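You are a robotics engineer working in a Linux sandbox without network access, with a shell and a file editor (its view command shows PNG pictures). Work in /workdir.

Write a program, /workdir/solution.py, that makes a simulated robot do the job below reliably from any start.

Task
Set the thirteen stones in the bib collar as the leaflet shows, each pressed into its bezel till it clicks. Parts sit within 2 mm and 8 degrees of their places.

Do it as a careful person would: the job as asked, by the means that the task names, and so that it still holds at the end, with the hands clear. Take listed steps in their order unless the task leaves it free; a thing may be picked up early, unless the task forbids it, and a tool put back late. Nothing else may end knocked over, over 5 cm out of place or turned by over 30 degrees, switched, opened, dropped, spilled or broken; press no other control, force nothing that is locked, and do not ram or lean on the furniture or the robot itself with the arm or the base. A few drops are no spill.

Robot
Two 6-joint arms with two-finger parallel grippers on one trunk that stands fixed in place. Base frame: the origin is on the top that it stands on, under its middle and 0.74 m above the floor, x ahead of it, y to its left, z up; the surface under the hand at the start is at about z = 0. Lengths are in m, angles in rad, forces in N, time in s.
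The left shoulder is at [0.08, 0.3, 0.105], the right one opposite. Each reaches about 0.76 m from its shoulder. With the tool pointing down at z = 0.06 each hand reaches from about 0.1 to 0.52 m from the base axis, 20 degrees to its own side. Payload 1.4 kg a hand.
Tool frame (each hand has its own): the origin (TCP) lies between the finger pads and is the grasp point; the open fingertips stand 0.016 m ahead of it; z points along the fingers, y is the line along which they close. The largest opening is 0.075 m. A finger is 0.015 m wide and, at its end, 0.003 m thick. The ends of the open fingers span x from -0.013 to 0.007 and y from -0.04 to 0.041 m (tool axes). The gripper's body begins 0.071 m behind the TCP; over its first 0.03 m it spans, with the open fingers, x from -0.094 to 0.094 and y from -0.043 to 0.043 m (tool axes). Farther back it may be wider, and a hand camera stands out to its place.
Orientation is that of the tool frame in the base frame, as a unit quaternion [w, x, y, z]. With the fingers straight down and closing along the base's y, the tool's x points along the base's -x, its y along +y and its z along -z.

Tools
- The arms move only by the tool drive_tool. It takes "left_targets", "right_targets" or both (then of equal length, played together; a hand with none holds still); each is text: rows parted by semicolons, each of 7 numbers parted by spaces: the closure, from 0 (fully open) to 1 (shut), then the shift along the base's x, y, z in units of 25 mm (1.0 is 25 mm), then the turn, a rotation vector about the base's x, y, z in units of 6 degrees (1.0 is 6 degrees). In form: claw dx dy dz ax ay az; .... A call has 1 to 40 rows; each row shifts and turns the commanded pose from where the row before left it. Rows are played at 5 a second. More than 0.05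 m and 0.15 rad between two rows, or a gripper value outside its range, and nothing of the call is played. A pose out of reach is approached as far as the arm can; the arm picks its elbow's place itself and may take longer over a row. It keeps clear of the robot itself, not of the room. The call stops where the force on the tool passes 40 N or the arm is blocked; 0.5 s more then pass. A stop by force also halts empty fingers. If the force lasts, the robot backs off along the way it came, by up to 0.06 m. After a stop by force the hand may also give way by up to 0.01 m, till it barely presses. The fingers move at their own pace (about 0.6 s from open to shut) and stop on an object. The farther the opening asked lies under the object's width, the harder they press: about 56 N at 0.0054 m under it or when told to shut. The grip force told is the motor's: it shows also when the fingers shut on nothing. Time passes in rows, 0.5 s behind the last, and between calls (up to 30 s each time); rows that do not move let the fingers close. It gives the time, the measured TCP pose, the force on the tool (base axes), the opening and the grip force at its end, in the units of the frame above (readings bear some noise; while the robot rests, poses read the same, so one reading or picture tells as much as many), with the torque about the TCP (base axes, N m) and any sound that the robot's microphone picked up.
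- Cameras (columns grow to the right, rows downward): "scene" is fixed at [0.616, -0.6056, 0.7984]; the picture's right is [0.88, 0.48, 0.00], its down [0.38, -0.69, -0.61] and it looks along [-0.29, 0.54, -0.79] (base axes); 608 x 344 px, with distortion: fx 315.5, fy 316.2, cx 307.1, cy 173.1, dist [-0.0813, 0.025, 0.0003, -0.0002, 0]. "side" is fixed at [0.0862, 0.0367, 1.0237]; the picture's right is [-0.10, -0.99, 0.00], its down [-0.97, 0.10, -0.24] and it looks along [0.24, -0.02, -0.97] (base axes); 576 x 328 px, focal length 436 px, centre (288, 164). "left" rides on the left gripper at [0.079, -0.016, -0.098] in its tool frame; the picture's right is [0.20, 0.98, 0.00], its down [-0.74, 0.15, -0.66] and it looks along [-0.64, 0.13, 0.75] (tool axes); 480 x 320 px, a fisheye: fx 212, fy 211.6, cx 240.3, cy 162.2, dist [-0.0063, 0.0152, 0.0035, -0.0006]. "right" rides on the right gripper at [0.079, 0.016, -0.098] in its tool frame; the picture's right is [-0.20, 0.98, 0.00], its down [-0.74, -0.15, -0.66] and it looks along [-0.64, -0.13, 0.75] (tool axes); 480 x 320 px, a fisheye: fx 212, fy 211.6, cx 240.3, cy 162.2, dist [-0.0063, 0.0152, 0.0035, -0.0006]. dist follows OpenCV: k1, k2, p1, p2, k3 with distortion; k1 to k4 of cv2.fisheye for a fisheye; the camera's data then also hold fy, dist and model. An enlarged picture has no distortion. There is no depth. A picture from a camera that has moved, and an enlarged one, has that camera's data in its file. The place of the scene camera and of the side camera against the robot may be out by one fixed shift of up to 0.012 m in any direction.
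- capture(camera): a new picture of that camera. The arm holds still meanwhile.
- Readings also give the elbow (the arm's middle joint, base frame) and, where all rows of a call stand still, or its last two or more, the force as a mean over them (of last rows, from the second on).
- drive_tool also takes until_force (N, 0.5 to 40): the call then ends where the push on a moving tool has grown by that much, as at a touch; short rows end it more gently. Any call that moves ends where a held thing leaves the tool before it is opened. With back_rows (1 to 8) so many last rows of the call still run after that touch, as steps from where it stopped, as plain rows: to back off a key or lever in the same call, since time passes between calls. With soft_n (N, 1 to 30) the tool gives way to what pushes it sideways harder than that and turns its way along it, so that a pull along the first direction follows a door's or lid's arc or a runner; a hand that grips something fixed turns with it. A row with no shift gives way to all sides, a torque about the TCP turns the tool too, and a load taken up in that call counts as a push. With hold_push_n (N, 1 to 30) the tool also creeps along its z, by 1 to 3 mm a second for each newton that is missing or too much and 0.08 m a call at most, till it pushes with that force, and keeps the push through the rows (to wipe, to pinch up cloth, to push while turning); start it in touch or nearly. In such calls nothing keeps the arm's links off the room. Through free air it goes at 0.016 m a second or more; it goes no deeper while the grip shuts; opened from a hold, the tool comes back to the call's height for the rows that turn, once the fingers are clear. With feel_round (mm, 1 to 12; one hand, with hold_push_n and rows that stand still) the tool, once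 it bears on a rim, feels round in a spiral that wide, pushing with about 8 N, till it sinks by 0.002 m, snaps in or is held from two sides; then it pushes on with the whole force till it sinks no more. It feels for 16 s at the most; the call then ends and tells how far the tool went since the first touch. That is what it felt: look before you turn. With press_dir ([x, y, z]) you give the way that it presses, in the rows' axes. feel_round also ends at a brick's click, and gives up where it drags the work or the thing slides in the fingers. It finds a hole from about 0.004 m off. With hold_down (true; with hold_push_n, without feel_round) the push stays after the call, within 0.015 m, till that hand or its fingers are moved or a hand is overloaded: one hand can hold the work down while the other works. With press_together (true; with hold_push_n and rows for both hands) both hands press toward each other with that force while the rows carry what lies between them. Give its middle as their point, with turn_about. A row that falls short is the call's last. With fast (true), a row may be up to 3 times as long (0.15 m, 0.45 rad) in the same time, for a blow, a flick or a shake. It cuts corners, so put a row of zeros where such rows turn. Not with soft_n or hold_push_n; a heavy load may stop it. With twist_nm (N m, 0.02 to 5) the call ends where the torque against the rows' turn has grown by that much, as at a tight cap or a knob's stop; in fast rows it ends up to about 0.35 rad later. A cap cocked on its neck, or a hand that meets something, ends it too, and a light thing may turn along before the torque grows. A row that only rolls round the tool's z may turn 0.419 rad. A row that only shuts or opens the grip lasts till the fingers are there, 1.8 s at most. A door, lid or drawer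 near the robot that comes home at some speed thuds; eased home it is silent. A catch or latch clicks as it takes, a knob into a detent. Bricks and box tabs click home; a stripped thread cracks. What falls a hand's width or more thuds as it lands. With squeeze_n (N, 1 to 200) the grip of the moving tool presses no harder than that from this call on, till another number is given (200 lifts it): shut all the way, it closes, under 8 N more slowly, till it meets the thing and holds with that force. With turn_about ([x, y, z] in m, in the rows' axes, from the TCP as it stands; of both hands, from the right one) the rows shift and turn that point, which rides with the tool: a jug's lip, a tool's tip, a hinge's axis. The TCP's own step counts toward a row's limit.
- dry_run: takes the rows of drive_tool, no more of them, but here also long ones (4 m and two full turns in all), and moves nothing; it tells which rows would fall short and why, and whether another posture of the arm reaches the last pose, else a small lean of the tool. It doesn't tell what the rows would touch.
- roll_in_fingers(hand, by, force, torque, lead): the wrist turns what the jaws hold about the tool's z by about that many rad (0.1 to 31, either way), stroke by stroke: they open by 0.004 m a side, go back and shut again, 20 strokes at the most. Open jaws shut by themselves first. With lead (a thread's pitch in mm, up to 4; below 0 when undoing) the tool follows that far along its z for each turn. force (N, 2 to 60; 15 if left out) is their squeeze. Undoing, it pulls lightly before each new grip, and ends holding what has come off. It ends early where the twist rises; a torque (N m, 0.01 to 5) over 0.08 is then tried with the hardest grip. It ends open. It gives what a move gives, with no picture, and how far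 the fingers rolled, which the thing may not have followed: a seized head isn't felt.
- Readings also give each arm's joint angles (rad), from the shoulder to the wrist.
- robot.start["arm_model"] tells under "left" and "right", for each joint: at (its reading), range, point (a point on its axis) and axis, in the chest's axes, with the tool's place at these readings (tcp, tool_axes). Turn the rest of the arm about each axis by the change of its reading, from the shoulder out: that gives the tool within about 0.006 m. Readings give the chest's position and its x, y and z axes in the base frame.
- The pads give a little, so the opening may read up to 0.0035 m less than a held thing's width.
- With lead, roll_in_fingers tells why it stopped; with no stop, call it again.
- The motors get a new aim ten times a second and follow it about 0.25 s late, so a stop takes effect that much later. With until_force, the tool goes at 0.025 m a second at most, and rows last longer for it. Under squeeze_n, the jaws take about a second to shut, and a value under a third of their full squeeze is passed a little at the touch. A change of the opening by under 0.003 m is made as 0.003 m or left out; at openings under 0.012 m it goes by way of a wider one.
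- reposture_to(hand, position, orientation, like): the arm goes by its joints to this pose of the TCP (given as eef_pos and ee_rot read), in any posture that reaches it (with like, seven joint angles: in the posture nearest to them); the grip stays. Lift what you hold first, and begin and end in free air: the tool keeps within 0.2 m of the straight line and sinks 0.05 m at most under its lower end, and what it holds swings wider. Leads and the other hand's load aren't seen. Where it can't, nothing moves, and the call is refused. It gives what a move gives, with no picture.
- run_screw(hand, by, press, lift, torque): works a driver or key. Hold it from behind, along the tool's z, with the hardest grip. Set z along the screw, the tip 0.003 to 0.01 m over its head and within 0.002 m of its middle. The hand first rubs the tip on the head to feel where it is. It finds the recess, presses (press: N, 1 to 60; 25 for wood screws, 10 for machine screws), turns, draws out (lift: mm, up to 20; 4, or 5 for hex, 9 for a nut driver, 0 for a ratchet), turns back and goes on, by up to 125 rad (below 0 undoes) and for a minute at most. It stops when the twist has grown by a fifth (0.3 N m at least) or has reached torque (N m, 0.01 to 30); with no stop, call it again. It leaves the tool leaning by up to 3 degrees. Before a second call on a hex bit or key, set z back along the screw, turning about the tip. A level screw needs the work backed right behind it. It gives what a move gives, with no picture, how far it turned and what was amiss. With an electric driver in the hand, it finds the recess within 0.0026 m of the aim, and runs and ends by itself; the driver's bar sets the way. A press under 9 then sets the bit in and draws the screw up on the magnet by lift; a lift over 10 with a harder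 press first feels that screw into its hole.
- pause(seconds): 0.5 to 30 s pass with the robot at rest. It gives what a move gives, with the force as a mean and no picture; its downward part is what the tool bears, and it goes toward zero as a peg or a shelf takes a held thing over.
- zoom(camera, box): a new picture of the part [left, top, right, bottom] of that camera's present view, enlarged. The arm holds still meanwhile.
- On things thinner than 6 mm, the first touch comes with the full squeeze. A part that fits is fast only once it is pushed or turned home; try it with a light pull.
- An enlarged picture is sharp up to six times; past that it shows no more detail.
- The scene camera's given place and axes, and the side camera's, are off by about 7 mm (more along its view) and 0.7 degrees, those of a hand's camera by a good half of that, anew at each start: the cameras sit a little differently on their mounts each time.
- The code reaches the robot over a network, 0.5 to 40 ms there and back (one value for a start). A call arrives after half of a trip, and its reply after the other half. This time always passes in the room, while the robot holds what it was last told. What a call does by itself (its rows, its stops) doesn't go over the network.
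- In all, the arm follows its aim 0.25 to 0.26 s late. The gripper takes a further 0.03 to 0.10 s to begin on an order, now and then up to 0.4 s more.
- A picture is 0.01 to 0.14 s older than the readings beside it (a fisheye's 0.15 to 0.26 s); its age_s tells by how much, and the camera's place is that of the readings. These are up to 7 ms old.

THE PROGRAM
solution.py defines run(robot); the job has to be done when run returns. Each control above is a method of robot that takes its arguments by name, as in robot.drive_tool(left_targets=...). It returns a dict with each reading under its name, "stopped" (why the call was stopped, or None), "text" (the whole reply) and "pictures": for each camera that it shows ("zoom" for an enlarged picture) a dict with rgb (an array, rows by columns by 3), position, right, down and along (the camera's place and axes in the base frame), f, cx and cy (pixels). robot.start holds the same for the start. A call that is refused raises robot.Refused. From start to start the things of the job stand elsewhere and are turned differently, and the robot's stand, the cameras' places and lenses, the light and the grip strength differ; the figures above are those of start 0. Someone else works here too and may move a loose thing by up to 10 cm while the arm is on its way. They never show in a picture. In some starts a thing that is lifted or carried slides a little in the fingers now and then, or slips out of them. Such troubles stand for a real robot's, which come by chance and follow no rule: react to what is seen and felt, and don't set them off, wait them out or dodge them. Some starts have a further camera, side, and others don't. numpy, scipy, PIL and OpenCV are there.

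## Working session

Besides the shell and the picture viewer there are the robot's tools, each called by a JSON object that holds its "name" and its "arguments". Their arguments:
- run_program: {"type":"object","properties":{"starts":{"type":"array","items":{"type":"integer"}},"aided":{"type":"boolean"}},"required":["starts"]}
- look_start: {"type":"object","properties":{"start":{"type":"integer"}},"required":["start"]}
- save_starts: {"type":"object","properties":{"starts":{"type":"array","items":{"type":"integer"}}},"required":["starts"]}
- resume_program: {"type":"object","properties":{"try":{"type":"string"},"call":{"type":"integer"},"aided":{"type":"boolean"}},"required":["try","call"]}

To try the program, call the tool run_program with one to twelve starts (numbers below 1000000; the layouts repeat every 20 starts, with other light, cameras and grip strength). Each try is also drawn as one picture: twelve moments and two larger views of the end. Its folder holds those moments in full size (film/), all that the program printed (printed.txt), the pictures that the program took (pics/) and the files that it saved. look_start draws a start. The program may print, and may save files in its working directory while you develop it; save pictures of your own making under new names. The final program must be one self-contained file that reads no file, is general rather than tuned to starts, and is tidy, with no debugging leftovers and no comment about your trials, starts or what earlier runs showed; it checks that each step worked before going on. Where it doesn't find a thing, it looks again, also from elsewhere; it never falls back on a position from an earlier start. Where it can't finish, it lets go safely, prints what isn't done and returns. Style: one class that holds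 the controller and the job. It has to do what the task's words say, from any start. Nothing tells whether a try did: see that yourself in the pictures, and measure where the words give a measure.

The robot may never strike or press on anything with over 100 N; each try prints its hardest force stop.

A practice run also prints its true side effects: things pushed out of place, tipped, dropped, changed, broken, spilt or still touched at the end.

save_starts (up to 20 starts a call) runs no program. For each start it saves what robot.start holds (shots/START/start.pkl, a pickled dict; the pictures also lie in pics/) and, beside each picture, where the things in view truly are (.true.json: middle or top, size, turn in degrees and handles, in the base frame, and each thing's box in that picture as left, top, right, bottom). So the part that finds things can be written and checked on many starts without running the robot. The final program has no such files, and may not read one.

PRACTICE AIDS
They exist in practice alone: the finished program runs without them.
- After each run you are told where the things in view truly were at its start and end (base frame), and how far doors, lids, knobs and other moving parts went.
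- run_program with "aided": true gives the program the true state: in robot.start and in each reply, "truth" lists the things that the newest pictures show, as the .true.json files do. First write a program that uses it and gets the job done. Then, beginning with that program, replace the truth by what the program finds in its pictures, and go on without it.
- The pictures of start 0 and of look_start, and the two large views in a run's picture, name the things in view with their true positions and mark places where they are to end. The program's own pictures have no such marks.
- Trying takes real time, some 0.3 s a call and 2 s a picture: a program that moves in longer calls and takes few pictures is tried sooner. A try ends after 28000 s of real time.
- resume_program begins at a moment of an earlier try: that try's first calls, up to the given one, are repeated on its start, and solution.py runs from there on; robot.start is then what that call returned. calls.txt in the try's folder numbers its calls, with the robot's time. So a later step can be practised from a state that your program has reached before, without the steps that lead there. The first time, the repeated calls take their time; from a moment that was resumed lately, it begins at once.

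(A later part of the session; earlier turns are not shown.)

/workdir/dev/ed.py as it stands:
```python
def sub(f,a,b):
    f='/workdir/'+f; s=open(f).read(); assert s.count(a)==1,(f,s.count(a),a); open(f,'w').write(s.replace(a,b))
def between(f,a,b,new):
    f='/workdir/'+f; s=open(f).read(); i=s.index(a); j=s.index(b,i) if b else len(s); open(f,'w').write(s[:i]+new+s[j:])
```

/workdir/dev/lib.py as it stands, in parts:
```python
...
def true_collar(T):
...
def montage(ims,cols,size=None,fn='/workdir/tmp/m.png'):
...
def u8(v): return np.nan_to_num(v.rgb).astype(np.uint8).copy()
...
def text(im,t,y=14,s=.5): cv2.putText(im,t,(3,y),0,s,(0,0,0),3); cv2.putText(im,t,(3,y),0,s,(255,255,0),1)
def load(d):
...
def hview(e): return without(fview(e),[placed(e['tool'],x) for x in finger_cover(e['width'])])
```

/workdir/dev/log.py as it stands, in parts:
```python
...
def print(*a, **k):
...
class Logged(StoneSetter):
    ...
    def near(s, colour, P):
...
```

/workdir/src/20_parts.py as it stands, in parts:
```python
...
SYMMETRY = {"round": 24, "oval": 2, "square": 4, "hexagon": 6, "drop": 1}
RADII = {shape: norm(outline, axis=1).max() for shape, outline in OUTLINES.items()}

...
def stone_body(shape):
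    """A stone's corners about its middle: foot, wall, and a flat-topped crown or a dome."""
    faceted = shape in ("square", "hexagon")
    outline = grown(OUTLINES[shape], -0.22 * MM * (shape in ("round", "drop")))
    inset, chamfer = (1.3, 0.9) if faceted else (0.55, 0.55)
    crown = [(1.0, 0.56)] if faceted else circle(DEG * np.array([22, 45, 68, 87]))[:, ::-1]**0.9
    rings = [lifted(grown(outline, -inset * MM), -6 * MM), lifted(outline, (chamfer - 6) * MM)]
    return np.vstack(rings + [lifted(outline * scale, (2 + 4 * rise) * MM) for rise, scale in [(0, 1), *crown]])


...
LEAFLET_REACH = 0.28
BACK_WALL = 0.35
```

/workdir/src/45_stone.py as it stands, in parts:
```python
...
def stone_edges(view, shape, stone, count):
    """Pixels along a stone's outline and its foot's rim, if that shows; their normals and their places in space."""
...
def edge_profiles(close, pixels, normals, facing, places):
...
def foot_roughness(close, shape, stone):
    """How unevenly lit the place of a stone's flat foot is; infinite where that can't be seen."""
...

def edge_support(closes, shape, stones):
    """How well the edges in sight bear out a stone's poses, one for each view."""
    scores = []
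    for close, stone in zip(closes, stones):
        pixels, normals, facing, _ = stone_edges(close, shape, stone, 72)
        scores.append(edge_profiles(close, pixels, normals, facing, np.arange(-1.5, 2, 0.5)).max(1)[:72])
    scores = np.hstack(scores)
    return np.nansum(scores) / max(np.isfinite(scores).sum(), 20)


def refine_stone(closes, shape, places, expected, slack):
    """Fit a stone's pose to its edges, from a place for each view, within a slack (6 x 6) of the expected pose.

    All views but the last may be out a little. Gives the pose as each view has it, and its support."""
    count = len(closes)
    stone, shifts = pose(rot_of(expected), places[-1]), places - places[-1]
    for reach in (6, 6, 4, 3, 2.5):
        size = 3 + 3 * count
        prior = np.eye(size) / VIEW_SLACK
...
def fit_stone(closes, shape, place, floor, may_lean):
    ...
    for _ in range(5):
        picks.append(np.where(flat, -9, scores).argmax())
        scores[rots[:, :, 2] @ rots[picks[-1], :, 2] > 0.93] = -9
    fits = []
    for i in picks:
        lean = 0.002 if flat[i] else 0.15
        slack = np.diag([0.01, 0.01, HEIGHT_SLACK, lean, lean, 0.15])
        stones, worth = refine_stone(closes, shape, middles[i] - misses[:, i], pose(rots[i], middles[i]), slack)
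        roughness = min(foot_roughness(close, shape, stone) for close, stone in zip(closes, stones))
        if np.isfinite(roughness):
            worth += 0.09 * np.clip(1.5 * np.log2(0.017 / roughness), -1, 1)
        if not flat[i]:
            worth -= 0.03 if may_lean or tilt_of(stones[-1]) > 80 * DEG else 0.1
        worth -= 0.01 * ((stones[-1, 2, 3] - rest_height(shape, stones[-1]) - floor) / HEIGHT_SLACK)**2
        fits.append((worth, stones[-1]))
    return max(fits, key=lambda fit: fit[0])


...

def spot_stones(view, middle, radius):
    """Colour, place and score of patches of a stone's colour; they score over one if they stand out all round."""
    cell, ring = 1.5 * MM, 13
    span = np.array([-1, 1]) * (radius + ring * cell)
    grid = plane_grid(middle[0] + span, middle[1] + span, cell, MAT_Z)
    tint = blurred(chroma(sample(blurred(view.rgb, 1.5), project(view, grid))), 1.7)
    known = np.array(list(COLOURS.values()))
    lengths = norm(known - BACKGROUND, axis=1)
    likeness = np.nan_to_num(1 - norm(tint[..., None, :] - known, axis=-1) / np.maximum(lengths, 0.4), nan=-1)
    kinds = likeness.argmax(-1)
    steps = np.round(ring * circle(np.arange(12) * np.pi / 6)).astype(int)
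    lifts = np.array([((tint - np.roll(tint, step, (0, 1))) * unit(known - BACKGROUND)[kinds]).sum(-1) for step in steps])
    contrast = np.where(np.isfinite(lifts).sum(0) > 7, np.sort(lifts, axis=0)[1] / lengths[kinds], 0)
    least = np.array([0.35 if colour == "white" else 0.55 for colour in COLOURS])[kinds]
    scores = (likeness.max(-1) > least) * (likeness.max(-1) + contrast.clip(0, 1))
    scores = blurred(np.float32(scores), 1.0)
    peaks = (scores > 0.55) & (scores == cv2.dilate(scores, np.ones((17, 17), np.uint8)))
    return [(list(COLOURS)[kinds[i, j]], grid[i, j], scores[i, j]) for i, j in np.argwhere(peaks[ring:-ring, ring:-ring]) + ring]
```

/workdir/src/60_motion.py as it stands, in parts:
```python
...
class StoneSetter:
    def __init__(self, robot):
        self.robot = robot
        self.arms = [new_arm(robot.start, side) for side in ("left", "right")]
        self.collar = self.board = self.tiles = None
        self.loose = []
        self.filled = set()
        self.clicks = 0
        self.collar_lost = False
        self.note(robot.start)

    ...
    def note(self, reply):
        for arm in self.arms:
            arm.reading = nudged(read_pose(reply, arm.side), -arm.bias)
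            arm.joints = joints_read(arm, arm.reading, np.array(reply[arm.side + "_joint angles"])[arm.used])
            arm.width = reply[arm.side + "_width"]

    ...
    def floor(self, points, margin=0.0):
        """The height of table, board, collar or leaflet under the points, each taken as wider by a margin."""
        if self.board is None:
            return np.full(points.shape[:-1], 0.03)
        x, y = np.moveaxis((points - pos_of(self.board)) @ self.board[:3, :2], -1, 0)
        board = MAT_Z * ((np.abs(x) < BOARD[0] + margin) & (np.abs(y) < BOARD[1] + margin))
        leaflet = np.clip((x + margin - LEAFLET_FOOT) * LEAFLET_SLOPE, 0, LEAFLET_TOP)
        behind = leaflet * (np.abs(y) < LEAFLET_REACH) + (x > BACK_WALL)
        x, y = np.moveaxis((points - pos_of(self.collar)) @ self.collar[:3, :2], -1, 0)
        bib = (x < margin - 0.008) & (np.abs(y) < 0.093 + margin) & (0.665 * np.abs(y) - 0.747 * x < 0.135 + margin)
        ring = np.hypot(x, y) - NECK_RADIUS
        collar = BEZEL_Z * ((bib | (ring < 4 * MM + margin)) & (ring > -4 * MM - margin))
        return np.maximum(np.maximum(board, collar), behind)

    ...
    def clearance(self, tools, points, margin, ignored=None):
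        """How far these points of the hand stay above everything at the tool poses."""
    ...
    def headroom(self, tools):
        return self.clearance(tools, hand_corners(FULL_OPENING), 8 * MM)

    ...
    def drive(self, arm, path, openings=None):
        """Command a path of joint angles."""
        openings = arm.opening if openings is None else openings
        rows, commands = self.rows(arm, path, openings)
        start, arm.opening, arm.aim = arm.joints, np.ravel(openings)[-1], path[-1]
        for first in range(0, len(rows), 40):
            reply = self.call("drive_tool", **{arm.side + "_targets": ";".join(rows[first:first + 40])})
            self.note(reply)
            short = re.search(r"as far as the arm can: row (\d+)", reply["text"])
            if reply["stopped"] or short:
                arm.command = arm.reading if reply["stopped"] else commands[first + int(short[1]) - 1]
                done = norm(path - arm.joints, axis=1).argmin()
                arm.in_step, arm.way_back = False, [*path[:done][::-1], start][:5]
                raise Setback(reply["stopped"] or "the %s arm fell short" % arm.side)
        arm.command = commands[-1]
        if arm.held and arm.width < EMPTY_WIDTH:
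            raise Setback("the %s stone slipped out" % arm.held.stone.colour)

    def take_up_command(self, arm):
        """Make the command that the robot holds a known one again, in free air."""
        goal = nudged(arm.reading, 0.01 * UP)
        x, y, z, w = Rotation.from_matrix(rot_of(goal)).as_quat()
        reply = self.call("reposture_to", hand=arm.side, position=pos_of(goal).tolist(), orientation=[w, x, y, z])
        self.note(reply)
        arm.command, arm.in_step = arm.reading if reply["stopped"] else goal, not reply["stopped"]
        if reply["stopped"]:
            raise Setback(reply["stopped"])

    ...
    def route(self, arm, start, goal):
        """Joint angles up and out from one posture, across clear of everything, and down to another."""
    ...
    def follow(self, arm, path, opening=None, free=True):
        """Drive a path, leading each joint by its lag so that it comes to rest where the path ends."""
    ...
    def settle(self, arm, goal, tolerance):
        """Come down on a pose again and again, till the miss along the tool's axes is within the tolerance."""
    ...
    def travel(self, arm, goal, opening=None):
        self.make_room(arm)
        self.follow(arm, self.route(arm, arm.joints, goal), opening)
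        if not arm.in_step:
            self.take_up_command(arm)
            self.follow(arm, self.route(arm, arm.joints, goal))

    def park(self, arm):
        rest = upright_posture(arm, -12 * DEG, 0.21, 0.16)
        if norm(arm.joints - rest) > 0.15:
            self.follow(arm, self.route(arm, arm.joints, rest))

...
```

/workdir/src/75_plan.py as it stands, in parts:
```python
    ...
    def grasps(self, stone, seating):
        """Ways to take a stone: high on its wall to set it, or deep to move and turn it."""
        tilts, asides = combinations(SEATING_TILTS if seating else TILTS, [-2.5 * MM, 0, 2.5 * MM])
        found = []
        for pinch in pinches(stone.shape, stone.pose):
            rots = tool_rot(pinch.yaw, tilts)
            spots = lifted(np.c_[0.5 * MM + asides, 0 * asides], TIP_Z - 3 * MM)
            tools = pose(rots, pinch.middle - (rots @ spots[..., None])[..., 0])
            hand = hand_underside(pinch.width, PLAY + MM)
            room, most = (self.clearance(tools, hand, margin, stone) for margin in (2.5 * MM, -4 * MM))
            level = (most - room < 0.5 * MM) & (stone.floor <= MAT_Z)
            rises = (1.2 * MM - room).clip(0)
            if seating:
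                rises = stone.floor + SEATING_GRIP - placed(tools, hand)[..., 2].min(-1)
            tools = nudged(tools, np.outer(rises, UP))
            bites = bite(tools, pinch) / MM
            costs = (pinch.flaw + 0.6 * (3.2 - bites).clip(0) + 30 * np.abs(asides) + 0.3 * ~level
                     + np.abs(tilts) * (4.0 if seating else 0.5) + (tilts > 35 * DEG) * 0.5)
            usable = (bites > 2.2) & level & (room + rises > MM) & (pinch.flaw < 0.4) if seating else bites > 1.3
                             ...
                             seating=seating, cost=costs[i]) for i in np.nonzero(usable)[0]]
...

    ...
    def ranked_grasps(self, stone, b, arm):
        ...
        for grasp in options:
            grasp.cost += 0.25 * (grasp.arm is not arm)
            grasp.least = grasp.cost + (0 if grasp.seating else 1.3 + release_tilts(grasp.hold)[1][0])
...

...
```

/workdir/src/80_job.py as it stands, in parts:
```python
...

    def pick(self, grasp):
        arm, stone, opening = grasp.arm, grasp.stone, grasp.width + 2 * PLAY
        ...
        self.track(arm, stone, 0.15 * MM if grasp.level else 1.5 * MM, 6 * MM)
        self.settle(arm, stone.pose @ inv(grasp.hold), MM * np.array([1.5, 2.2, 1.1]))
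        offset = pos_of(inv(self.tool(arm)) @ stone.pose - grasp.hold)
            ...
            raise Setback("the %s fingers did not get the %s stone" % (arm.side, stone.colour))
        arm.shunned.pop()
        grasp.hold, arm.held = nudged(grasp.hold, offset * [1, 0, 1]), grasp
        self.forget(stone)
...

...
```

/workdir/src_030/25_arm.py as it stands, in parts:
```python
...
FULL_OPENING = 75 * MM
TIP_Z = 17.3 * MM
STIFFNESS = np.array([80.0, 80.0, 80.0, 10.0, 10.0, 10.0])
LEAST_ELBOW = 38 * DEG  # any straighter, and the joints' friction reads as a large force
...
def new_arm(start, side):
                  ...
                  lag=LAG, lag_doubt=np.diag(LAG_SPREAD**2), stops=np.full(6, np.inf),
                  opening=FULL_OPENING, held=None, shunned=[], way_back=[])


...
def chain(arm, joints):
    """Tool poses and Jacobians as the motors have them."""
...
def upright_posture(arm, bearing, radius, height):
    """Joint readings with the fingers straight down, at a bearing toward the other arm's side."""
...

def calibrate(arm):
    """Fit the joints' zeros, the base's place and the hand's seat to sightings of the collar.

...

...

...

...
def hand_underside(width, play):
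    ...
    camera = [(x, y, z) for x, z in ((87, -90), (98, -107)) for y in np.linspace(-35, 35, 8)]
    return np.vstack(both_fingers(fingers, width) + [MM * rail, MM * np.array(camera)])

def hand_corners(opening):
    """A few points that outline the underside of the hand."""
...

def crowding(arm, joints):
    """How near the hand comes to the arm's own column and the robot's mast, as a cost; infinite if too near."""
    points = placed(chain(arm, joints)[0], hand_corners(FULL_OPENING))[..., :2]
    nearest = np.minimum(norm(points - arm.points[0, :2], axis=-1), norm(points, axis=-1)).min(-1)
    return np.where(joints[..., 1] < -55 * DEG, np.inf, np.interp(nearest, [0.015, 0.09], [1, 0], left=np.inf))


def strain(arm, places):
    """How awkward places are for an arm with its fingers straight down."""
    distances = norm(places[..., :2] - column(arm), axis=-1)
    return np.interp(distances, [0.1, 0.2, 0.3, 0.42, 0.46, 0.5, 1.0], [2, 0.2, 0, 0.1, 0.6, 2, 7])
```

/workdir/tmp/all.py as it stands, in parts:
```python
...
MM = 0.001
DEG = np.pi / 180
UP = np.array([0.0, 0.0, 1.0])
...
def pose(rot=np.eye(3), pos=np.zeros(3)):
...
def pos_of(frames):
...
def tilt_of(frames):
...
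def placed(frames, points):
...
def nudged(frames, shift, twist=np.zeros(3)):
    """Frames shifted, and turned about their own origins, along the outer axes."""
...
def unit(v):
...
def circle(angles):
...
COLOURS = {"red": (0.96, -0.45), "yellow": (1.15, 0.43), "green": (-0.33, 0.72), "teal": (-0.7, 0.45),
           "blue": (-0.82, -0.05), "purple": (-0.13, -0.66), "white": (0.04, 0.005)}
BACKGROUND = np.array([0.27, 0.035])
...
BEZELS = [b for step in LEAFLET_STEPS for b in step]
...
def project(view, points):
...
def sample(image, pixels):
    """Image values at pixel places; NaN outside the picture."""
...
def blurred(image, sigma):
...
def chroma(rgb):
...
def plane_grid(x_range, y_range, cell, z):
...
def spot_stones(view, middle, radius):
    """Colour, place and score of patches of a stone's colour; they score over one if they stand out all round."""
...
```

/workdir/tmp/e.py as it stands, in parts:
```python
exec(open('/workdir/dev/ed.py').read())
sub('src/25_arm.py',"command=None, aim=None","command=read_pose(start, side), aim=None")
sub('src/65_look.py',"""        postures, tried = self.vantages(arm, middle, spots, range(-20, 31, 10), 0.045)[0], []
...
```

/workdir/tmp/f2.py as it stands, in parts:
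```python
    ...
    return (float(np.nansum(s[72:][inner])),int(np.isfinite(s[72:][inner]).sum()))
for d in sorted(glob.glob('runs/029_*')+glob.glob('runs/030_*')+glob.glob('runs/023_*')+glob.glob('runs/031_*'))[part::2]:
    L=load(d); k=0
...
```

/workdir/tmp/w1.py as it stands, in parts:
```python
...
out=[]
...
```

```bash
cd /workdir; cat > tmp/e1.py <<'EOF'
exec(open('/workdir/dev/ed.py').read())
# stone: foot evidence
sub('src/20_parts.py','''RADII = {''','''FACETED = ("square", "hexagon")
RADII = {''')
sub('src/20_parts.py','''    faceted = shape in ("square", "hexagon")
''','''    faceted = shape in FACETED
''')
between('src/45_stone.py','def edge_support','def refine_stone','''def edge_scores(close, shape, stone):
    """The strength of the edges along a stone's outline, and along its foot's rim where that lies inside it."""
    pixels, normals, facing, _ = stone_edges(close, shape, stone, 72)
    scores = edge_profiles(close, pixels, normals, facing, np.arange(-1.5, 2, 0.5)).max(1)
    return scores[:72], scores[72:][norm(pixels[72:, None] - pixels[:72], axis=-1).min(1) > 8]


def edge_support(closes, shape, stones):
    """How well the edges in sight bear out a stone's poses, one for each view."""
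    scores = np.hstack([edge_scores(close, shape, stone)[0] for close, stone in zip(closes, stones)])
    return np.nansum(scores) / max(np.isfinite(scores).sum(), 20)


def foot_support(closes, shape, stones, flat):
    """How far an evenly lit patch with a rim speaks for the foot being where the poses have it, or against it."""
    roughness = min(foot_roughness(close, shape, stone) for close, stone in zip(closes, stones))
    rim = np.hstack([edge_scores(close, shape, stone)[1] for close, stone in zip(closes, stones)])
    support = 0.0
    if np.isfinite(roughness):
        support += 0.09 * np.clip(1.5 * np.log2((0.017 if flat else 0.026) / roughness), -1, 1)
    if shape not in FACETED and np.isfinite(rim).sum() >= 5:
        support += np.clip(0.6 * (np.nanmean(rim) - 0.42), -0.08, 0.08)
    return support


''')
between('src/45_stone.py','        roughness = min(foot_roughness(close, shape, stone) for close, stone in zip(closes, stones))\n        if np.isfinite(roughness):\n            worth','        if not flat[i]:','''        worth += foot_support(closes, shape, stones, flat[i])
''')
# walls
sub('src/20_parts.py','BACK_WALL = 0.35\n','BACK_WALL = 0.35\nSIDE_WALL = -0.56\n')
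sub('src/60_motion.py','+ (x > BACK_WALL)\n','+ ((x > BACK_WALL) | (y < SIDE_WALL))\n')
sub('src/60_motion.py','"""The height of table, board, collar or leaflet under','"""The height of table, board, collar, leaflet or wall under')
sub('src/25_arm.py','''STIFFNESS =''','''WRIST = MM * np.array([(x, y, -240) for x in (-50, 50) for y in (-50, 50)])
STIFFNESS =''')
sub('src/25_arm.py','[MM * rail, MM * np.array(camera)])','[MM * rail, MM * np.array(camera), WRIST])')
sub('src/60_motion.py','self.clearance(tools, hand_corners(FULL_OPENING), 8 * MM)','self.clearance(tools, np.vstack([hand_corners(FULL_OPENING), WRIST]), 8 * MM)')
between('src/25_arm.py','def crowding','def strain','''def crowding(arm, joints):
    """How near the hand comes to its arm's column, or either of them to the mast, as a cost; infinite if too near."""
    tools, foot = chain(arm, joints)[0], arm.points[0, :2]
    hand = placed(tools, hand_corners(FULL_OPENING))[..., :2]
    links = foot + np.linspace(0.4, 1, 7)[:, None] * (placed(tools, WRIST).mean(-2)[..., None, :2] - foot)
    nearest = np.minimum(norm(hand - foot, axis=-1), norm(hand, axis=-1)).min(-1)
    nearest = np.minimum(nearest, norm(links, axis=-1).min(-1) - 0.05)
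    folded = (joints[..., 1] < -55 * DEG) | (np.abs(joints[..., 0]) > 100 * DEG)
    return np.where(folded, np.inf, np.interp(nearest, [0.015, 0.09], [1, 0], left=np.inf))


''')
# snags
sub('src/25_arm.py','shunned=[], way_back=[])','shunned=[], way_back=[], snags=0)')
sub('src/25_arm.py','''def calibrate(arm):''','''def rest_posture(arm):
    return upright_posture(arm, -12 * DEG, 0.21, 0.16)


def calibrate(arm):''')
sub('src/60_motion.py','''        rest = upright_posture(arm, -12 * DEG, 0.21, 0.16)
''','''        rest = rest_posture(arm)
''')
sub('src/60_motion.py','''arm.in_step, arm.way_back = False, [*path[:done][::-1], start][:5]
''','''arm.in_step, arm.way_back, arm.snags = False, [*path[:done][::-1], start][:5], arm.snags + 1
''')
between('src/60_motion.py','    def take_up_command','        x, y, z, w = ','''    def take_up_command(self, arm, goal=None):
        """Let the robot find its own way to a told pose in free air, which makes its command a known one again."""
        goal = nudged(arm.reading, 0.01 * UP) if goal is None else goal
''')
sub('src/60_motion.py','''            self.follow(arm, self.route(arm, arm.joints, goal))

''','''            self.follow(arm, self.route(arm, arm.joints, goal))
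        arm.snags = 0

''')
sub('src/80_job.py','''            if not arm.in_step:
                self.take_up_command(arm)
''','''            if arm.snags > 2:
                arm.snags = 0
                self.take_up_command(arm, nudged(arm.reading, 0.06 * UP))
                self.take_up_command(arm, chain(arm, rest_posture(arm))[0])
            if not arm.in_step:
                self.take_up_command(arm)
''')
# shunned, regrips
sub('src/80_job.py','''        arm.shunned.pop()
''','''        self.shun_nothing()
        self.regrips += not grasp.seating and tilt_of(stone.pose) < 3 * DEG
''')
sub('src/80_job.py','''        for arm in self.arms:
            arm.shunned = []
        for attempt''','''        self.shun_nothing()
        self.regrips = 0
        for attempt''')
sub('src/80_job.py','''    def pick(self, grasp):''','''    def shun_nothing(self):
        for arm in self.arms:
            arm.shunned = []

    def pick(self, grasp):''')
sub('src/60_motion.py','        self.clicks = 0\n','        self.clicks = self.regrips = 0\n')
sub('src/75_plan.py','grasp.cost += 0.25 * (grasp.arm is not arm)','grasp.cost += 0.25 * (grasp.arm is not arm) + self.regrips * (not grasp.seating)')
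# on-collar picks
sub('src/75_plan.py','rises = (1.2 * MM - room).clip(0)','rises = (np.where(level, 1.2 * MM, 1.7 * MM) - room).clip(0)')
sub('src/75_plan.py','(tilts > 35 * DEG) * 0.5)','(tilts > 35 * DEG) * np.where(level, 0.5, 2))')
sub('src/80_job.py','''        self.settle(arm, stone.pose @ inv(grasp.hold), MM''','''        if not grasp.level:
            stone.pose[2, 3] = max(stone.pose[2, 3], height)
        self.settle(arm, stone.pose @ inv(grasp.hold), MM''')
EOF
python3 tmp/e1.py && python3 dev/build.py dev/log.py dev/inj.py && echo ok; cat tmp/p1.py | head -40; grep -h "FAULT\|=====\|^[0-9]* [0-9]* PRINT" runs/031_start0/events.txt | cut -c1-110 | tail -40
```

```text
ok
exec(open('/workdir/dev/lib.py').read())
sys.path.insert(0,'tmp'); from truth import things
cv2.setNumThreads(1)
for s in map(int,sys.argv[1:]):
    j=StoneSetter(Record(start=start(s))); T=things(s); j.collar=true_collar(T); j.board=j.collar@BOARD_UNDER_COLLAR; S=[]
    for t in T:
        if 'stone' in t['name'] and not any(norm(np.array(t['centre'])-u['centre'])<.005 for u in S): S.append(t)
    for t in S:
        c=t['name'].split()[0]; st=j.add_stone(c,np.array(t['centre']),2.); R=turn_about('z',(t['yaw']+90)*DEG)
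        if t['tilt']:
            l=placed(inv(j.board),np.array([t['centre']]))[0]; out=rot_of(j.board)@(np.array([0,np.sign(l[1]),0]) if abs(l[1])>.33 else np.array([-1,0,0]))
            R=turn(np.cross(UP,out)*t['tilt']*DEG)@R
        st.floor=MAT_Z*(t['foot_top_z'][0]>.008); st.pose=pose(R,np.r_[t['centre'][:2],st.floor+rest_height(st.shape,R)])
        if c=='green': st.pose=st.pose@pose(pos=[-.00355,0,0])
    line=''; t0=time.time()
    for step in LEAFLET_STEPS:
        for b in sorted(step,key=lambda b:-b.at[1]):
            st=max(j.sure_stones(b.colour),key=lambda s:pos_of(inv(j.collar)@s.pose)[1]); line+=' | '+b.colour[:2]
            for k in range(6):
                arm=min(j.arms,key=lambda arm: strain(arm,pos_of(st.pose))+.5*strain(arm,pos_of(j.seated(b).pose)))
                try: g=j.best_grasp(st,b,arm)
                except Setback as e: line+=' FAIL'; break
                tl=lambda T:np.degrees(np.arcsin(-T[2,0]))
                if g.seating: line+=' %s'%g.arm.side[0].upper()+('%.0f'%tl(g.tool) if abs(tl(g.tool))>1 else ''); break
                q,c,e=j.releases(g,b); P=e[c.argmin()]@g.hold; tt=np.degrees(tilt_of(P)); line+=' %s%.0f>%.0f(%.0f>%.0f)'%(g.arm.side[0],tl(g.tool),tl(e[c.argmin()]),np.degrees(tilt_of(st.pose)),tt)
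                want=0 if tt<52 else 90 if tt<108 else 180
                R=rot_of(P) if abs(tt-want)<.5 else turn(unit(np.cross(UP,P[:3,2]))*(want-tt)*DEG)@rot_of(P)
                st.floor=MAT_Z; st.pose=pose(R,np.r_[P[:2,3],MAT_Z+rest_height(st.shape,R)])
            j.loose=[x for x in j.loose if x is not st]; j.filled.add(b.number)
    print(s,'%.0fs'%(time.time()-t0),line.replace('(0>0)',''),flush=True)
114 200 ===== (82, 66) teal
141 238 ===== (82, 22) teal
167 276 ===== (82, -22) teal
195 321 ===== (82, -66) teal
227 361 ===== (82, 0) yellow
270 429 FAULT drop beside yellow [-100.4    8.4   45.6]
273 434 PRINT trying again: the yellow stone slipped out
323 510 FAULT collar [-11.1  35.7]
323 510 ===== (82, 44) red
354 561 ===== (82, -44) red
381 602 ===== (113, 34) blue
437 665 ===== (113, -34) blue
465 704 ===== (116, 17) white
493 742 ===== (116, -17) white
533 804 FAULT drop hover white [-110.5  -34.5   44.9]
536 808 PRINT trying again: the white stone slipped out
551 829 PRINT trying again: the right fingers did not get the white stone
1258 1716 PRINT not set: white oval, green drop, purple hexagon
```

```bash
cd /workdir; cat > tmp/s1.py <<'EOF'
exec(open('/workdir/dev/lib.py').read())
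import glob
cv2.setNumThreads(1)
cases=[]
for d in sorted(glob.glob('runs/031_*')):
    L=load(d); seen={}
    for e in L:
        if 'scan' not in e['by'][:3] or not e['truth'] or e['collar'] is None: continue
        try: C=true_collar(e['truth'])
        except IndexError: continue
        for t in e['truth']:
            if 'stone' not in t['name']: continue
            p=placed(inv(C),np.array([t['centre']]))[0]; col=t['name'].split()[0]
            if e['held']==col: continue
            if not(-.18<p[0]<.075 and abs(p[1])<.1): continue
            if any(norm(p[:2]-b.at)<.005 and abs(p[2]-.021)<.0006 and t['tilt']<3 for b in BEZELS): continue
            if norm((np.array(t['centre'])-e['target'])[:2])>.09: continue
            key=(d,t['name'],tuple(np.round(p[:2]/.01)))
            seen[key]=seen.get(key,0)+1
            if seen[key]>2: continue
            v=hview(e); sp=spot_stones(v,e['target'],.1 if 'search' in e['by'] else .06)
            P=e['collar']@np.r_[p,1]; px=project(v,P[:3])
            near=[(c,round(float(s),2)) for c,q,s in sp if norm(project(v,q)-px)<.009*v.focal[0]/norm(P[:3]-pos_of(v.pose))]
            print(d[5:],e['call'],col,(p*1e3).round(),t['tilt'],'search' if 'search' in e['by'] else 'insp',near)
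            cases.append((e,P[:3],col))
pickle.dump(cases,open('tmp/oncollar.pkl','wb'))
EOF
python3 tmp/s1.py
```

```text
031_start0 276 yellow [-98.  15.  23.] 90 insp [('yellow', 1.47)]
031_start0 300 yellow [-176.   74.   18.] 0 insp [('yellow', 1.92)]
031_start0 519 white [-174.   69.   18.] 0 insp [('white', 1.37)]
031_start0 539 white [-111.  -34.   22.] 0 insp [('white', 0.97)]
031_start0 556 white [-111.  -34.   22.] 0 insp [('white', 0.97)]
031_start15 225 teal [-21.   5.  20.] 90 insp []
031_start15 228 teal [-21.   5.  20.] 90 search []
031_start15 261 teal [-175.   70.   18.] 0 insp [('teal', 1.89)]
031_start15 308 yellow [ -9. -49.  20.] 111 insp []
031_start15 374 yellow [ -9. -49.  20.] 111 insp [('yellow', 1.81)]
031_start15 408 yellow [-176.   69.   20.] 90 insp [('yellow', 1.85)]
031_start15 432 yellow [-177.   72.   18.] 180 insp [('yellow', 1.3)]
031_start15 456 yellow [-175.   74.   20.] 90 insp [('yellow', 1.85)]
031_start15 504 yellow [-175.   73.   20.] 90 insp [('yellow', 1.87)]
031_start15 1151 red [-58.  65.  25.] 0 insp [('red', 1.93)]
031_start15 1172 red [-176.   70.   18.] 0 insp [('red', 1.93)]
031_start15 1193 red [-59.  56.  22.] 0 insp [('red', 1.95)]
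031_start15 1217 red [-173.   74.   18.] 0 insp [('red', 1.93)]
031_start18 255 yellow [-83.   0.  22.] 0 insp [('yellow', 1.76)]
031_start18 271 yellow [-83.   0.  22.] 0 insp [('yellow', 1.76)]
031_start18 392 yellow [-24.  12.  18.] 0 insp [('yellow', 1.85)]
031_start18 395 yellow [-24.  12.  18.] 0 insp [('yellow', 1.81)]
031_start18 438 yellow [-91.  18.  22.] 135 search [('yellow', 1.67)]
031_start18 489 yellow [-91.  18.  22.] 135 insp [('yellow', 1.74)]
031_start18 539 yellow [-174.   71.   18.] 0 insp [('yellow', 1.74)]
031_start18 618 red [-59. -57.  22.] 0 insp [('red', 1.94)]
031_start18 634 red [-60. -57.  22.] 0 insp [('red', 1.93)]
031_start18 703 red [-174.   72.   18.] 0 insp [('red', 1.92)]
031_start18 779 blue [-91. -35.  24.] 127 insp [('blue', 1.53)]
031_start18 782 blue [-91. -35.  24.] 127 search [('blue', 1.41)]
031_start19 143 teal [-34.  75.  22.] 0 insp [('teal', 1.58)]
031_start19 163 teal [-34.  74.  22.] 0 insp [('teal', 1.57)]
031_start19 273 teal [-89. -43.  22.] 135 insp [('teal', 1.63)]
031_start19 276 teal [-89. -43.  22.] 135 insp [('teal', 1.65)]
031_start19 323 teal [-41.   3.  18.] 0 insp [('teal', 1.77)]
031_start19 326 teal [-41.   3.  18.] 0 insp [('teal', 1.89)]
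031_start19 377 teal [-173.   73.   18.] 0 insp [('teal', 1.87)]
031_start19 397 teal [-33. -74.  22.] 0 insp [('teal', 1.62)]
031_start19 439 teal [-34. -74.  22.] 0 insp [('teal', 1.6)]
031_start19 852 white [-172.   66.   18.] 0 insp [('white', 1.44)]
031_start5 166 teal [-92.  43.  21.] 0 insp [('teal', 1.62)]
031_start5 169 teal [-92.  43.  21.] 0 insp [('teal', 1.6)]
031_start5 218 teal [-174.   67.   18.] 0 insp [('teal', 1.84)]
031_start5 331 yellow [-43.  22.  18.] 0 insp [('yellow', 1.93)]
031_start5 335 yellow [-43.  22.  18.] 0 insp [('yellow', 1.84)]
031_start5 536 white [-103.  -16.   23.] 15 insp []
031_start5 558 white [-97. -16.  21.] 0 insp []
031_start8 195 teal [-76. -31.  22.] 0 insp [('teal', 1.61)]
031_start8 220 teal [-173.   73.   18.] 0 insp [('teal', 1.88)]
031_start8 296 yellow [-50.   8.  18.] 180 insp [('yellow', 1.92)]
031_start8 299 yellow [-50.   8.  18.] 180 search [('yellow', 1.58)]
031_start8 340 yellow [-174.   70.   20.] 90 insp [('yellow', 1.95)]
031_start8 367 yellow [-174.   70.   18.] 0 insp [('yellow', 1.91)]
031_start8 387 yellow [-51. -27.  20.] 15 insp []
031_start8 390 yellow [-51. -27.  20.] 15 search [('yellow', 1.93)]
031_start8 712 yellow [-177.   70.   18.] 0 insp [('yellow', 1.87)]
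031_start8 799 red [10. 24. 20.] 90 search [('red', 1.86)]
031_start8 802 red [10. 24. 20.] 90 insp [('red', 1.88)]
031_start8 826 red [-174.   72.   18.] 0 insp [('red', 1.92)]
031_start8 876 blue [-95.  64.  22.] 0 insp [('blue', 1.47)]
031_start8 892 blue [-95.  64.  22.] 0 insp [('blue', 1.47)]
```

```bash
cd /workdir; for s in 0 5 18 ; do echo "== $s"; grep "FAULT\|=====\|PRINT\|inspect\| pick " runs/031_start$s/events.txt | cut -c1-120 | awk -v s=$s '{ if ((s==0 && $1>530 && $1<700) || (s==5 && $1>520 && $1<700) || (s==18 && $1>760 && $1<900)) print }'; done; cat > tmp/s2.py <<'EOF'
exec(open('/workdir/dev/lib.py').read())
C=pickle.load(open('tmp/oncollar.pkl','rb')); ims=[]
for e,P,col in C:
    if col in('white','blue') and P[2]>.0195 or (col=='teal' and e['call'] in (225,228)):
        k=u8(hview(e)); px=project(hview(e),P); x,y=px.astype(int); k=cv2.copyMakeBorder(k,150,150,150,150,0)[max(y,0):y+300,max(x,0):x+300].copy()
        if k.shape[:2]!=(300,300): continue
        text(k,'%s %d'%(col,e['call'])); ims.append(k)
montage(ims,5,250)
EOF
python3 tmp/s2.py
```

```text
== 0
533 804 FAULT drop hover white [-110.5  -34.5   44.9]
536 808 PRINT trying again: the white stone slipped out
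543 815  inspect [ 302.4 -151.8   23.2] tilt 0 worth [0.75, 0.75] err [-9.6  2.2  1.2] yaw -4 truetilt 0
544 815  pick right deep tilt 0 w 16.0 level False cost 0.39 [ 25.  16. 107.  58.  88.  29.]
551 829 PRINT trying again: the right fingers did not get the white stone
560 837  inspect [ 302.7 -152.5   23.6] tilt 0 worth [0.77, 0.72] err [-9.3  1.5  1.6] yaw -4 truetilt 0
561 837  pick right deep tilt 20 w 16.0 level False cost 0.60 [ 31.   0. 125.  40.  99.  34.]
581 865  inspect [ 334.5 -257.6   18. ] tilt 0 worth [0.86] err [-7.5  2.4  0. ] yaw 0 truetilt 0
582 865  pick right deep tilt 0 w 16.0 level True cost 0.14 [  6.  17. 107.  57.  88.   7.]
602 891  inspect [ 335.3 -292.5   18. ] tilt 0 worth [0.84] err [-7.7  2.5  0. ] yaw 1 truetilt 0
603 891  pick right deep tilt 0 w 16.0 level True cost 0.03 [ -0.  17. 107.  57.  88.   3.]
623 916  inspect [ 335.8 -293.4   18. ] tilt 0 worth [0.84] err [-8.2  1.6  0. ] yaw 0 truetilt 0
624 916  pick right deep tilt 0 w 16.0 level True cost 0.03 [ -1.  17. 107.  57.  88.   4.]
644 942  inspect [ 335.3 -293.6   18. ] tilt 0 worth [0.83] err [-7.7  2.4  0. ] yaw 0 truetilt 0
645 942  pick right deep tilt 0 w 16.0 level True cost 0.03 [ -1.  17. 107.  57.  88.   4.]
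665 967  inspect [ 335.  -292.9   18. ] tilt 0 worth [0.83] err [-8.   3.1  0. ] yaw 0 truetilt 0
666 967  pick right deep tilt 0 w 16.0 level True cost 0.03 [ -0.  17. 107.  57.  88.   4.]
686 992  inspect [ 335.1 -294.    18. ] tilt 0 worth [0.82] err [-7.9  3.   0. ] yaw 1 truetilt 0
687 992  pick right deep tilt 0 w 16.0 level True cost 0.03 [ -1.  17. 107.  57.  88.   3.]
== 5
529 771 FAULT drop beside white [-103.8  -49.6   42.4]
532 776 PRINT trying again: the white stone slipped out
543 792  inspect [326.4 -39.3  23.3] tilt 17 worth [0.82, 0.77, 0.76, 0.57] err [ 1.4 -5.3  0.3] yaw -3 truetilt 15
545 798  pick left deep tilt 50 w 20.8 level False cost 2.96 [ 40.  15. 116.  14.  47. -41.]
551 811 PRINT trying again: stopped in row 3 (left hand): the held thing left the tool; the commanded pose is now the me
558 825  inspect [324.8 -41.8  22.4] tilt 16 worth [] err [-4.2 -9.8  1.4] yaw -37 truetilt 0
558 825 PRINT trying again: the white stone is not where it was
577 844  inspect [408.7  44.4  25. ] tilt 0 worth [] err [92.7 26.4  4. ] yaw 1 truetilt 0
577 844 PRINT trying again: the white stone is not where it was
599 878  inspect [378.6  28.7  25. ] tilt 0 worth [] err [62.6 10.7  4. ] yaw 1 truetilt 0
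599 878 PRINT trying again: the white stone is not where it was
620 907  inspect [356.5 -12.7  25. ] tilt 0 worth [] err [27.5 19.3  4. ] yaw -62 truetilt 0
620 907 PRINT trying again: the white stone is not where it was
638 941  inspect [   2.4 -134.1    6. ] tilt 0 worth [] err [-326.6 -102.1  -15. ] yaw -62 truetilt 0
638 941 PRINT trying again: the white stone is not where it was
654 965  inspect [ -81.9 -124.3    6. ] tilt 0 worth [] err [-410.9  -92.3  -15. ] yaw -62 truetilt 0
654 965 PRINT trying again: the white stone is not where it was
667 973  inspect [-90.3 -69.3   6. ] tilt 0 worth [] err [-406.3  -87.3  -15. ] yaw 1 truetilt 0
667 973 PRINT trying again: no hand can get a view of the white stone
672 979  inspect [ -91.9 -166.1    6. ] tilt 0 worth [] err [-420.9 -134.1  -15. ] yaw -62 truetilt 0
672 979 PRINT trying again: the white stone is not where it was
675 987  inspect [-145.8 -141.7    6. ] tilt 0 worth [] err [-474.8 -109.7  -15. ] yaw -62 truetilt 0
675 987 PRINT trying again: the white stone is not where it was
676 989 PRINT trying again: the right arm fell short
679 994 PRINT trying again: the right arm fell short
688 999 PRINT trying again: the right arm fell short
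691 1004 PRINT trying again: the right arm fell short
694 1008 PRINT trying again: the right arm fell short
== 18
763 1147  inspect [ 362.5 -450.1   18. ] tilt 0 worth [0.91] err [ -4.5 -10.1   0. ] yaw -0 truetilt 0
764 1147  pick right seating tilt 0 w 16.0 level True cost 0.01 [-22.  26.  93.  60.  89. -23.]
773 1164 FAULT drop beside blue [-95.7 -46.3  45.5]
776 1168 PRINT trying again: the blue stone slipped out
779 1170  inspect [ 323.6 -191.5   18. ] tilt 0 worth [] err [ -9.4 -37.5  -6. ] yaw 1 truetilt 127
779 1170 PRINT trying again: the blue stone is not where it was
794 1182 PRINT trying again: no blue stone is in sight
811 1202 PRINT trying again: no blue stone is in sight
827 1220 PRINT trying again: no blue stone is in sight
847 1264 PRINT trying again: no blue stone is in sight
866 1292 PRINT trying again: no blue stone is in sight
883 1325 PRINT trying again: no blue stone is in sight
```

View /workdir/tmp/m.png

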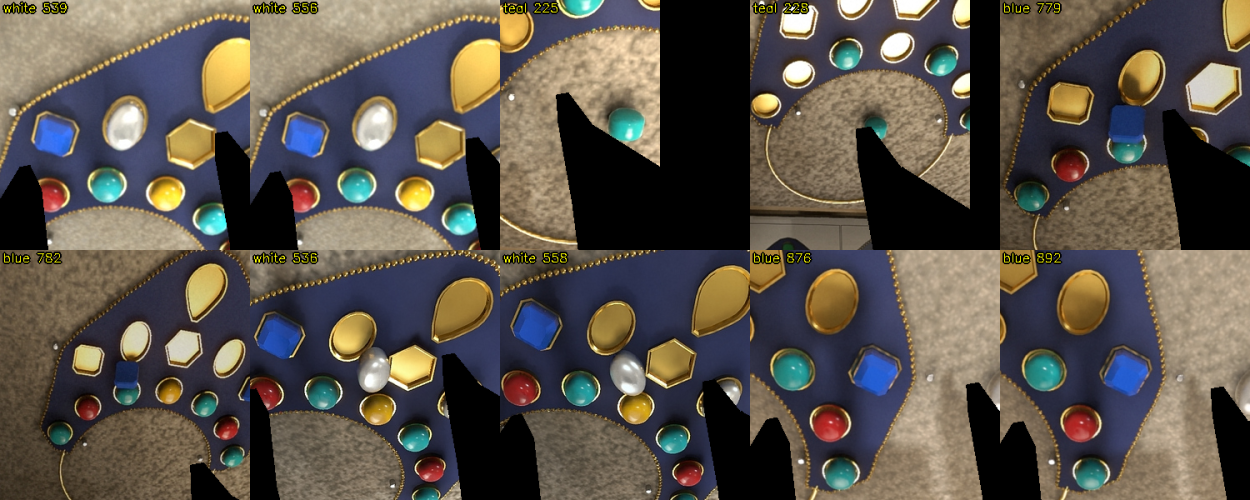

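```bash
cd /workdir; cat > tmp/s3.py <<'EOF'
exec(open('/workdir/dev/lib.py').read())
C=pickle.load(open('tmp/oncollar.pkl','rb')); ims=[]
for e,P,col in C:
    if col=='white' and P[2]>.0195:
        v=hview(e); cell=1.5*MM
        grid=plane_grid(P[0]+np.array([-.12,.12]),P[1]+np.array([-.12,.12]),cell,.022)
        rgb=sample(blurred(v.rgb,1.5),project(v,grid)); tint=blurred(chroma(rgb),1.7)
        print(e['call'],tint[80,80],rgb[80,80],[(c,round(float(s),2),round(norm((q-P)[:2])*1e3)) for c,q,s in spot_stones(v,e['target'],.06) if c=='white'])
        lk=np.nan_to_num(1-norm(tint-COLOURS['white'],axis=-1)/.4).clip(0,1)
        ims+= [np.nan_to_num(rgb).astype(np.uint8),np.uint8(lk*255)[...,None].repeat(3,-1)]
montage([cv2.resize(i,(320,320)) for i in ims],4)
EOF
python3 tmp/s3.py
```

```text
539 [0.044 0.015] [220.834 218.377 206.273] [('white', 0.78, 60), ('white', 1.03, 62), ('white', 0.66, 28), ('white', 0.97, 2), ('white', 1.4, 74)]
556 [0.045 0.015] [217.263 214.9   203.062] [('white', 1.02, 63), ('white', 0.78, 59), ('white', 0.67, 30), ('white', 0.97, 2), ('white', 1.38, 74)]
536 [0.033 0.011] [209.365 208.095 200.565] [('white', 1.0, 65), ('white', 0.76, 48), ('white', 0.77, 86)]
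558 [0.032 0.011] [144.005 141.755 135.825] [('white', 0.76, 52), ('white', 0.73, 34)]
```

View /workdir/tmp/m.png

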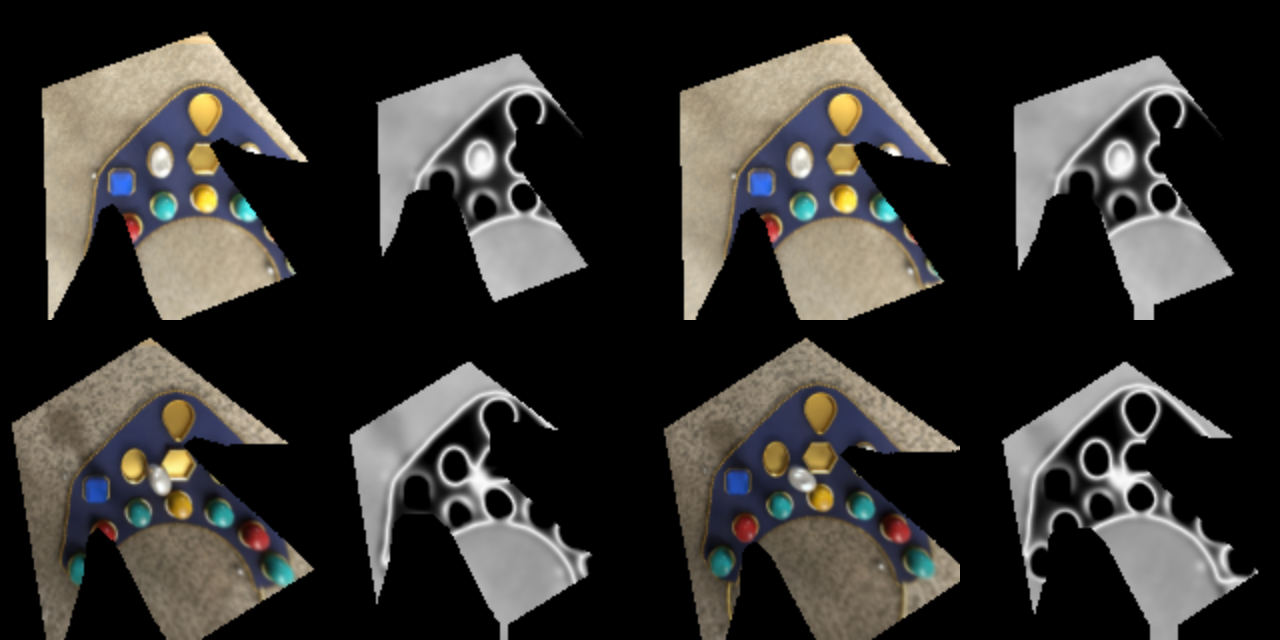

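```bash
cd /workdir; cat > tmp/e2.py <<'EOF'
exec(open('/workdir/dev/ed.py').read())
between('src/45_stone.py','    kinds = likeness.argmax(-1)',None,'''    steps = np.round(ring * circle(np.arange(12) * np.pi / 6)).astype(int)
    lifts = np.array([tint - np.roll(tint, step, (0, 1)) for step in steps])
    for kind, colour in enumerate(COLOURS):
        like = np.float32(likeness[..., kind])
        lift = np.sort(lifts @ unit(known[kind] - BACKGROUND), axis=0)
        contrast = np.where(np.isfinite(lift[7]), lift[1] / lengths[kind], 0).clip(0, 1)
        broad = cv2.erode(np.where(like > -1, like, 1), cv2.getStructuringElement(cv2.MORPH_ELLIPSE, (5, 5))) > GATE
        own = broad & (likeness.argmax(-1) == kind) & (like > (0.35 if colour == "white" else 0.55))
        scores = blurred(np.float32(own * (like + contrast)), 1.0)
        peaks = (scores > 0.55) & (scores == cv2.dilate(scores, np.ones((17, 17), np.uint8)))
        for i, j in np.argwhere(peaks[ring:-ring, ring:-ring]) + ring:
            yield colour, grid[i, j], scores[i, j]
''')
EOF
cp -r src src_031; python3 tmp/e2.py
cat > tmp/s4.py <<'EOF'
exec(open('/workdir/dev/lib.py').read())
import glob,collections
cv2.setNumThreads(1)
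new=spot_stones
s=open('src_031/45_stone.py').read(); exec(s[s.index('def spot_stones'):]); old=spot_stones
part=int(sys.argv[1]); out=[]
for d in sorted(glob.glob('runs/031_*')+glob.glob('runs/030_*'))[part::2]:
    L=[e for e in load(d) if 'scan' in e['by'][:3] and e['truth'] and e['collar'] is not None]
    if '031' in d: L=[e for e in L if e['call']<900]
    for e in L:
        try: C=true_collar(e['truth'])
        except IndexError: continue
        v=hview(e); r=.1 if 'search' in e['by'] else .06 if 'inspect' in e['by'] else .04
        T=[(t['name'].split()[0],(e['collar']@inv(C)@np.r_[t['centre'],1])[:3]) for t in e['truth'] if 'stone' in t['name']]
        res={}
        for name in ('old',.2,.35,.45):
            GATE=name; sp=list((old if name=='old' else new)(v,e['target'],r)); res[name]=[]
            for c,q,sc in sp:
                ray=unit(q-pos_of(v.pose)); hit=[k for k,(tc,P) in enumerate(T) if tc==c and norm(np.cross(ray,P-q))<.012]
                p=placed(inv(e['collar']),q[None])[0]
                res[name].append((c,float(sc),hit[0] if hit else -1,bool(-.18<p[0]<.0 and abs(p[1])<.1)))
        out.append((d,e['call'],res))
pickle.dump(out,open('tmp/spots%d.pkl'%part,'wb'))
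EOF
(OMP_NUM_THREADS=1 python3 tmp/s4.py 0 & OMP_NUM_THREADS=1 python3 tmp/s4.py 1; wait) 2>&1 | tail
cat > tmp/s5.py <<'EOF'
import pickle,numpy as np,collections
S=pickle.load(open('tmp/spots0.pkl','rb'))+pickle.load(open('tmp/spots1.pkl','rb')); print(len(S))
for name in S[0][2]:
    A=[x for d,c,r in S for x in r[name]]
    print(name)
    for on in (False,True):
        for true in (True,False):
            B=[x for x in A if x[3]==on and (x[2]>=0)==true]
            print('  ','collar' if on else 'open  ','true ' if true else 'false',{c:(sum(x[1]>1.25 for x in B if x[0]==c),sum(.95<x[1]<=1.25 for x in B if x[0]==c),sum(x[1]<=.95 for x in B if x[0]==c)) for c in ('white','yellow','red','teal','blue','green','purple')})
EOF
python3 tmp/s5.py
```

```text
926
old
   open   true  {'white': (128, 5, 2), 'yellow': (55, 2, 2), 'red': (107, 0, 5), 'teal': (172, 0, 0), 'blue': (114, 0, 0), 'green': (79, 1, 3), 'purple': (63, 3, 1)}
   open   false {'white': (21, 278, 4081), 'yellow': (0, 0, 0), 'red': (1, 0, 0), 'teal': (3, 0, 0), 'blue': (0, 0, 0), 'green': (0, 0, 0), 'purple': (0, 0, 0)}
   collar true  {'white': (6, 12, 3), 'yellow': (76, 6, 2), 'red': (42, 0, 1), 'teal': (221, 13, 2), 'blue': (17, 4, 1), 'green': (2, 0, 0), 'purple': (4, 0, 0)}
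   collar false {'white': (87, 409, 1108), 'yellow': (81, 30, 6), 'red': (0, 0, 0), 'teal': (1, 0, 0), 'blue': (0, 0, 8), 'green': (0, 0, 0), 'purple': (0, 0, 0)}
0.2
   open   true  {'white': (128, 5, 2), 'yellow': (53, 1, 9), 'red': (107, 0, 5), 'teal': (172, 1, 0), 'blue': (114, 1, 10), 'green': (79, 0, 3), 'purple': (62, 3, 1)}
   open   false {'white': (20, 272, 4658), 'yellow': (0, 0, 0), 'red': (1, 0, 0), 'teal': (3, 0, 0), 'blue': (0, 0, 0), 'green': (0, 1, 1), 'purple': (0, 0, 0)}
   collar true  {'white': (6, 14, 3), 'yellow': (70, 3, 8), 'red': (41, 0, 0), 'teal': (223, 17, 7), 'blue': (17, 4, 1), 'green': (2, 0, 0), 'purple': (4, 0, 0)}
   collar false {'white': (93, 425, 1494), 'yellow': (84, 35, 23), 'red': (0, 0, 0), 'teal': (1, 0, 0), 'blue': (0, 0, 83), 'green': (0, 0, 0), 'purple': (0, 0, 0)}
0.35
   open   true  {'white': (128, 5, 2), 'yellow': (53, 0, 3), 'red': (107, 0, 4), 'teal': (171, 1, 1), 'blue': (113, 2, 8), 'green': (79, 0, 3), 'purple': (61, 4, 0)}
   open   false {'white': (20, 272, 4609), 'yellow': (0, 0, 0), 'red': (1, 0, 0), 'teal': (3, 0, 0), 'blue': (0, 0, 0), 'green': (0, 1, 1), 'purple': (0, 0, 0)}
   collar true  {'white': (6, 14, 3), 'yellow': (70, 0, 6), 'red': (41, 0, 0), 'teal': (220, 18, 8), 'blue': (17, 3, 2), 'green': (2, 0, 0), 'purple': (4, 0, 0)}
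   collar false {'white': (68, 404, 1421), 'yellow': (78, 30, 25), 'red': (0, 0, 0), 'teal': (1, 0, 0), 'blue': (0, 0, 83), 'green': (0, 0, 0), 'purple': (0, 0, 0)}
0.45
   open   true  {'white': (124, 8, 2), 'yellow': (53, 0, 3), 'red': (107, 0, 4), 'teal': (169, 2, 1), 'blue': (112, 1, 6), 'green': (77, 2, 4), 'purple': (57, 6, 1)}
   open   false {'white': (18, 272, 4504), 'yellow': (0, 0, 0), 'red': (1, 0, 0), 'teal': (3, 0, 0), 'blue': (0, 0, 0), 'green': (0, 0, 0), 'purple': (0, 0, 0)}
   collar true  {'white': (6, 14, 2), 'yellow': (69, 1, 5), 'red': (40, 0, 0), 'teal': (215, 18, 12), 'blue': (17, 3, 2), 'green': (2, 0, 0), 'purple': (4, 0, 0)}
   collar false {'white': (25, 357, 1336), 'yellow': (68, 36, 24), 'red': (0, 0, 0), 'teal': (1, 0, 0), 'blue': (0, 0, 80), 'green': (0, 0, 0), 'purple': (0, 0, 0)}
```

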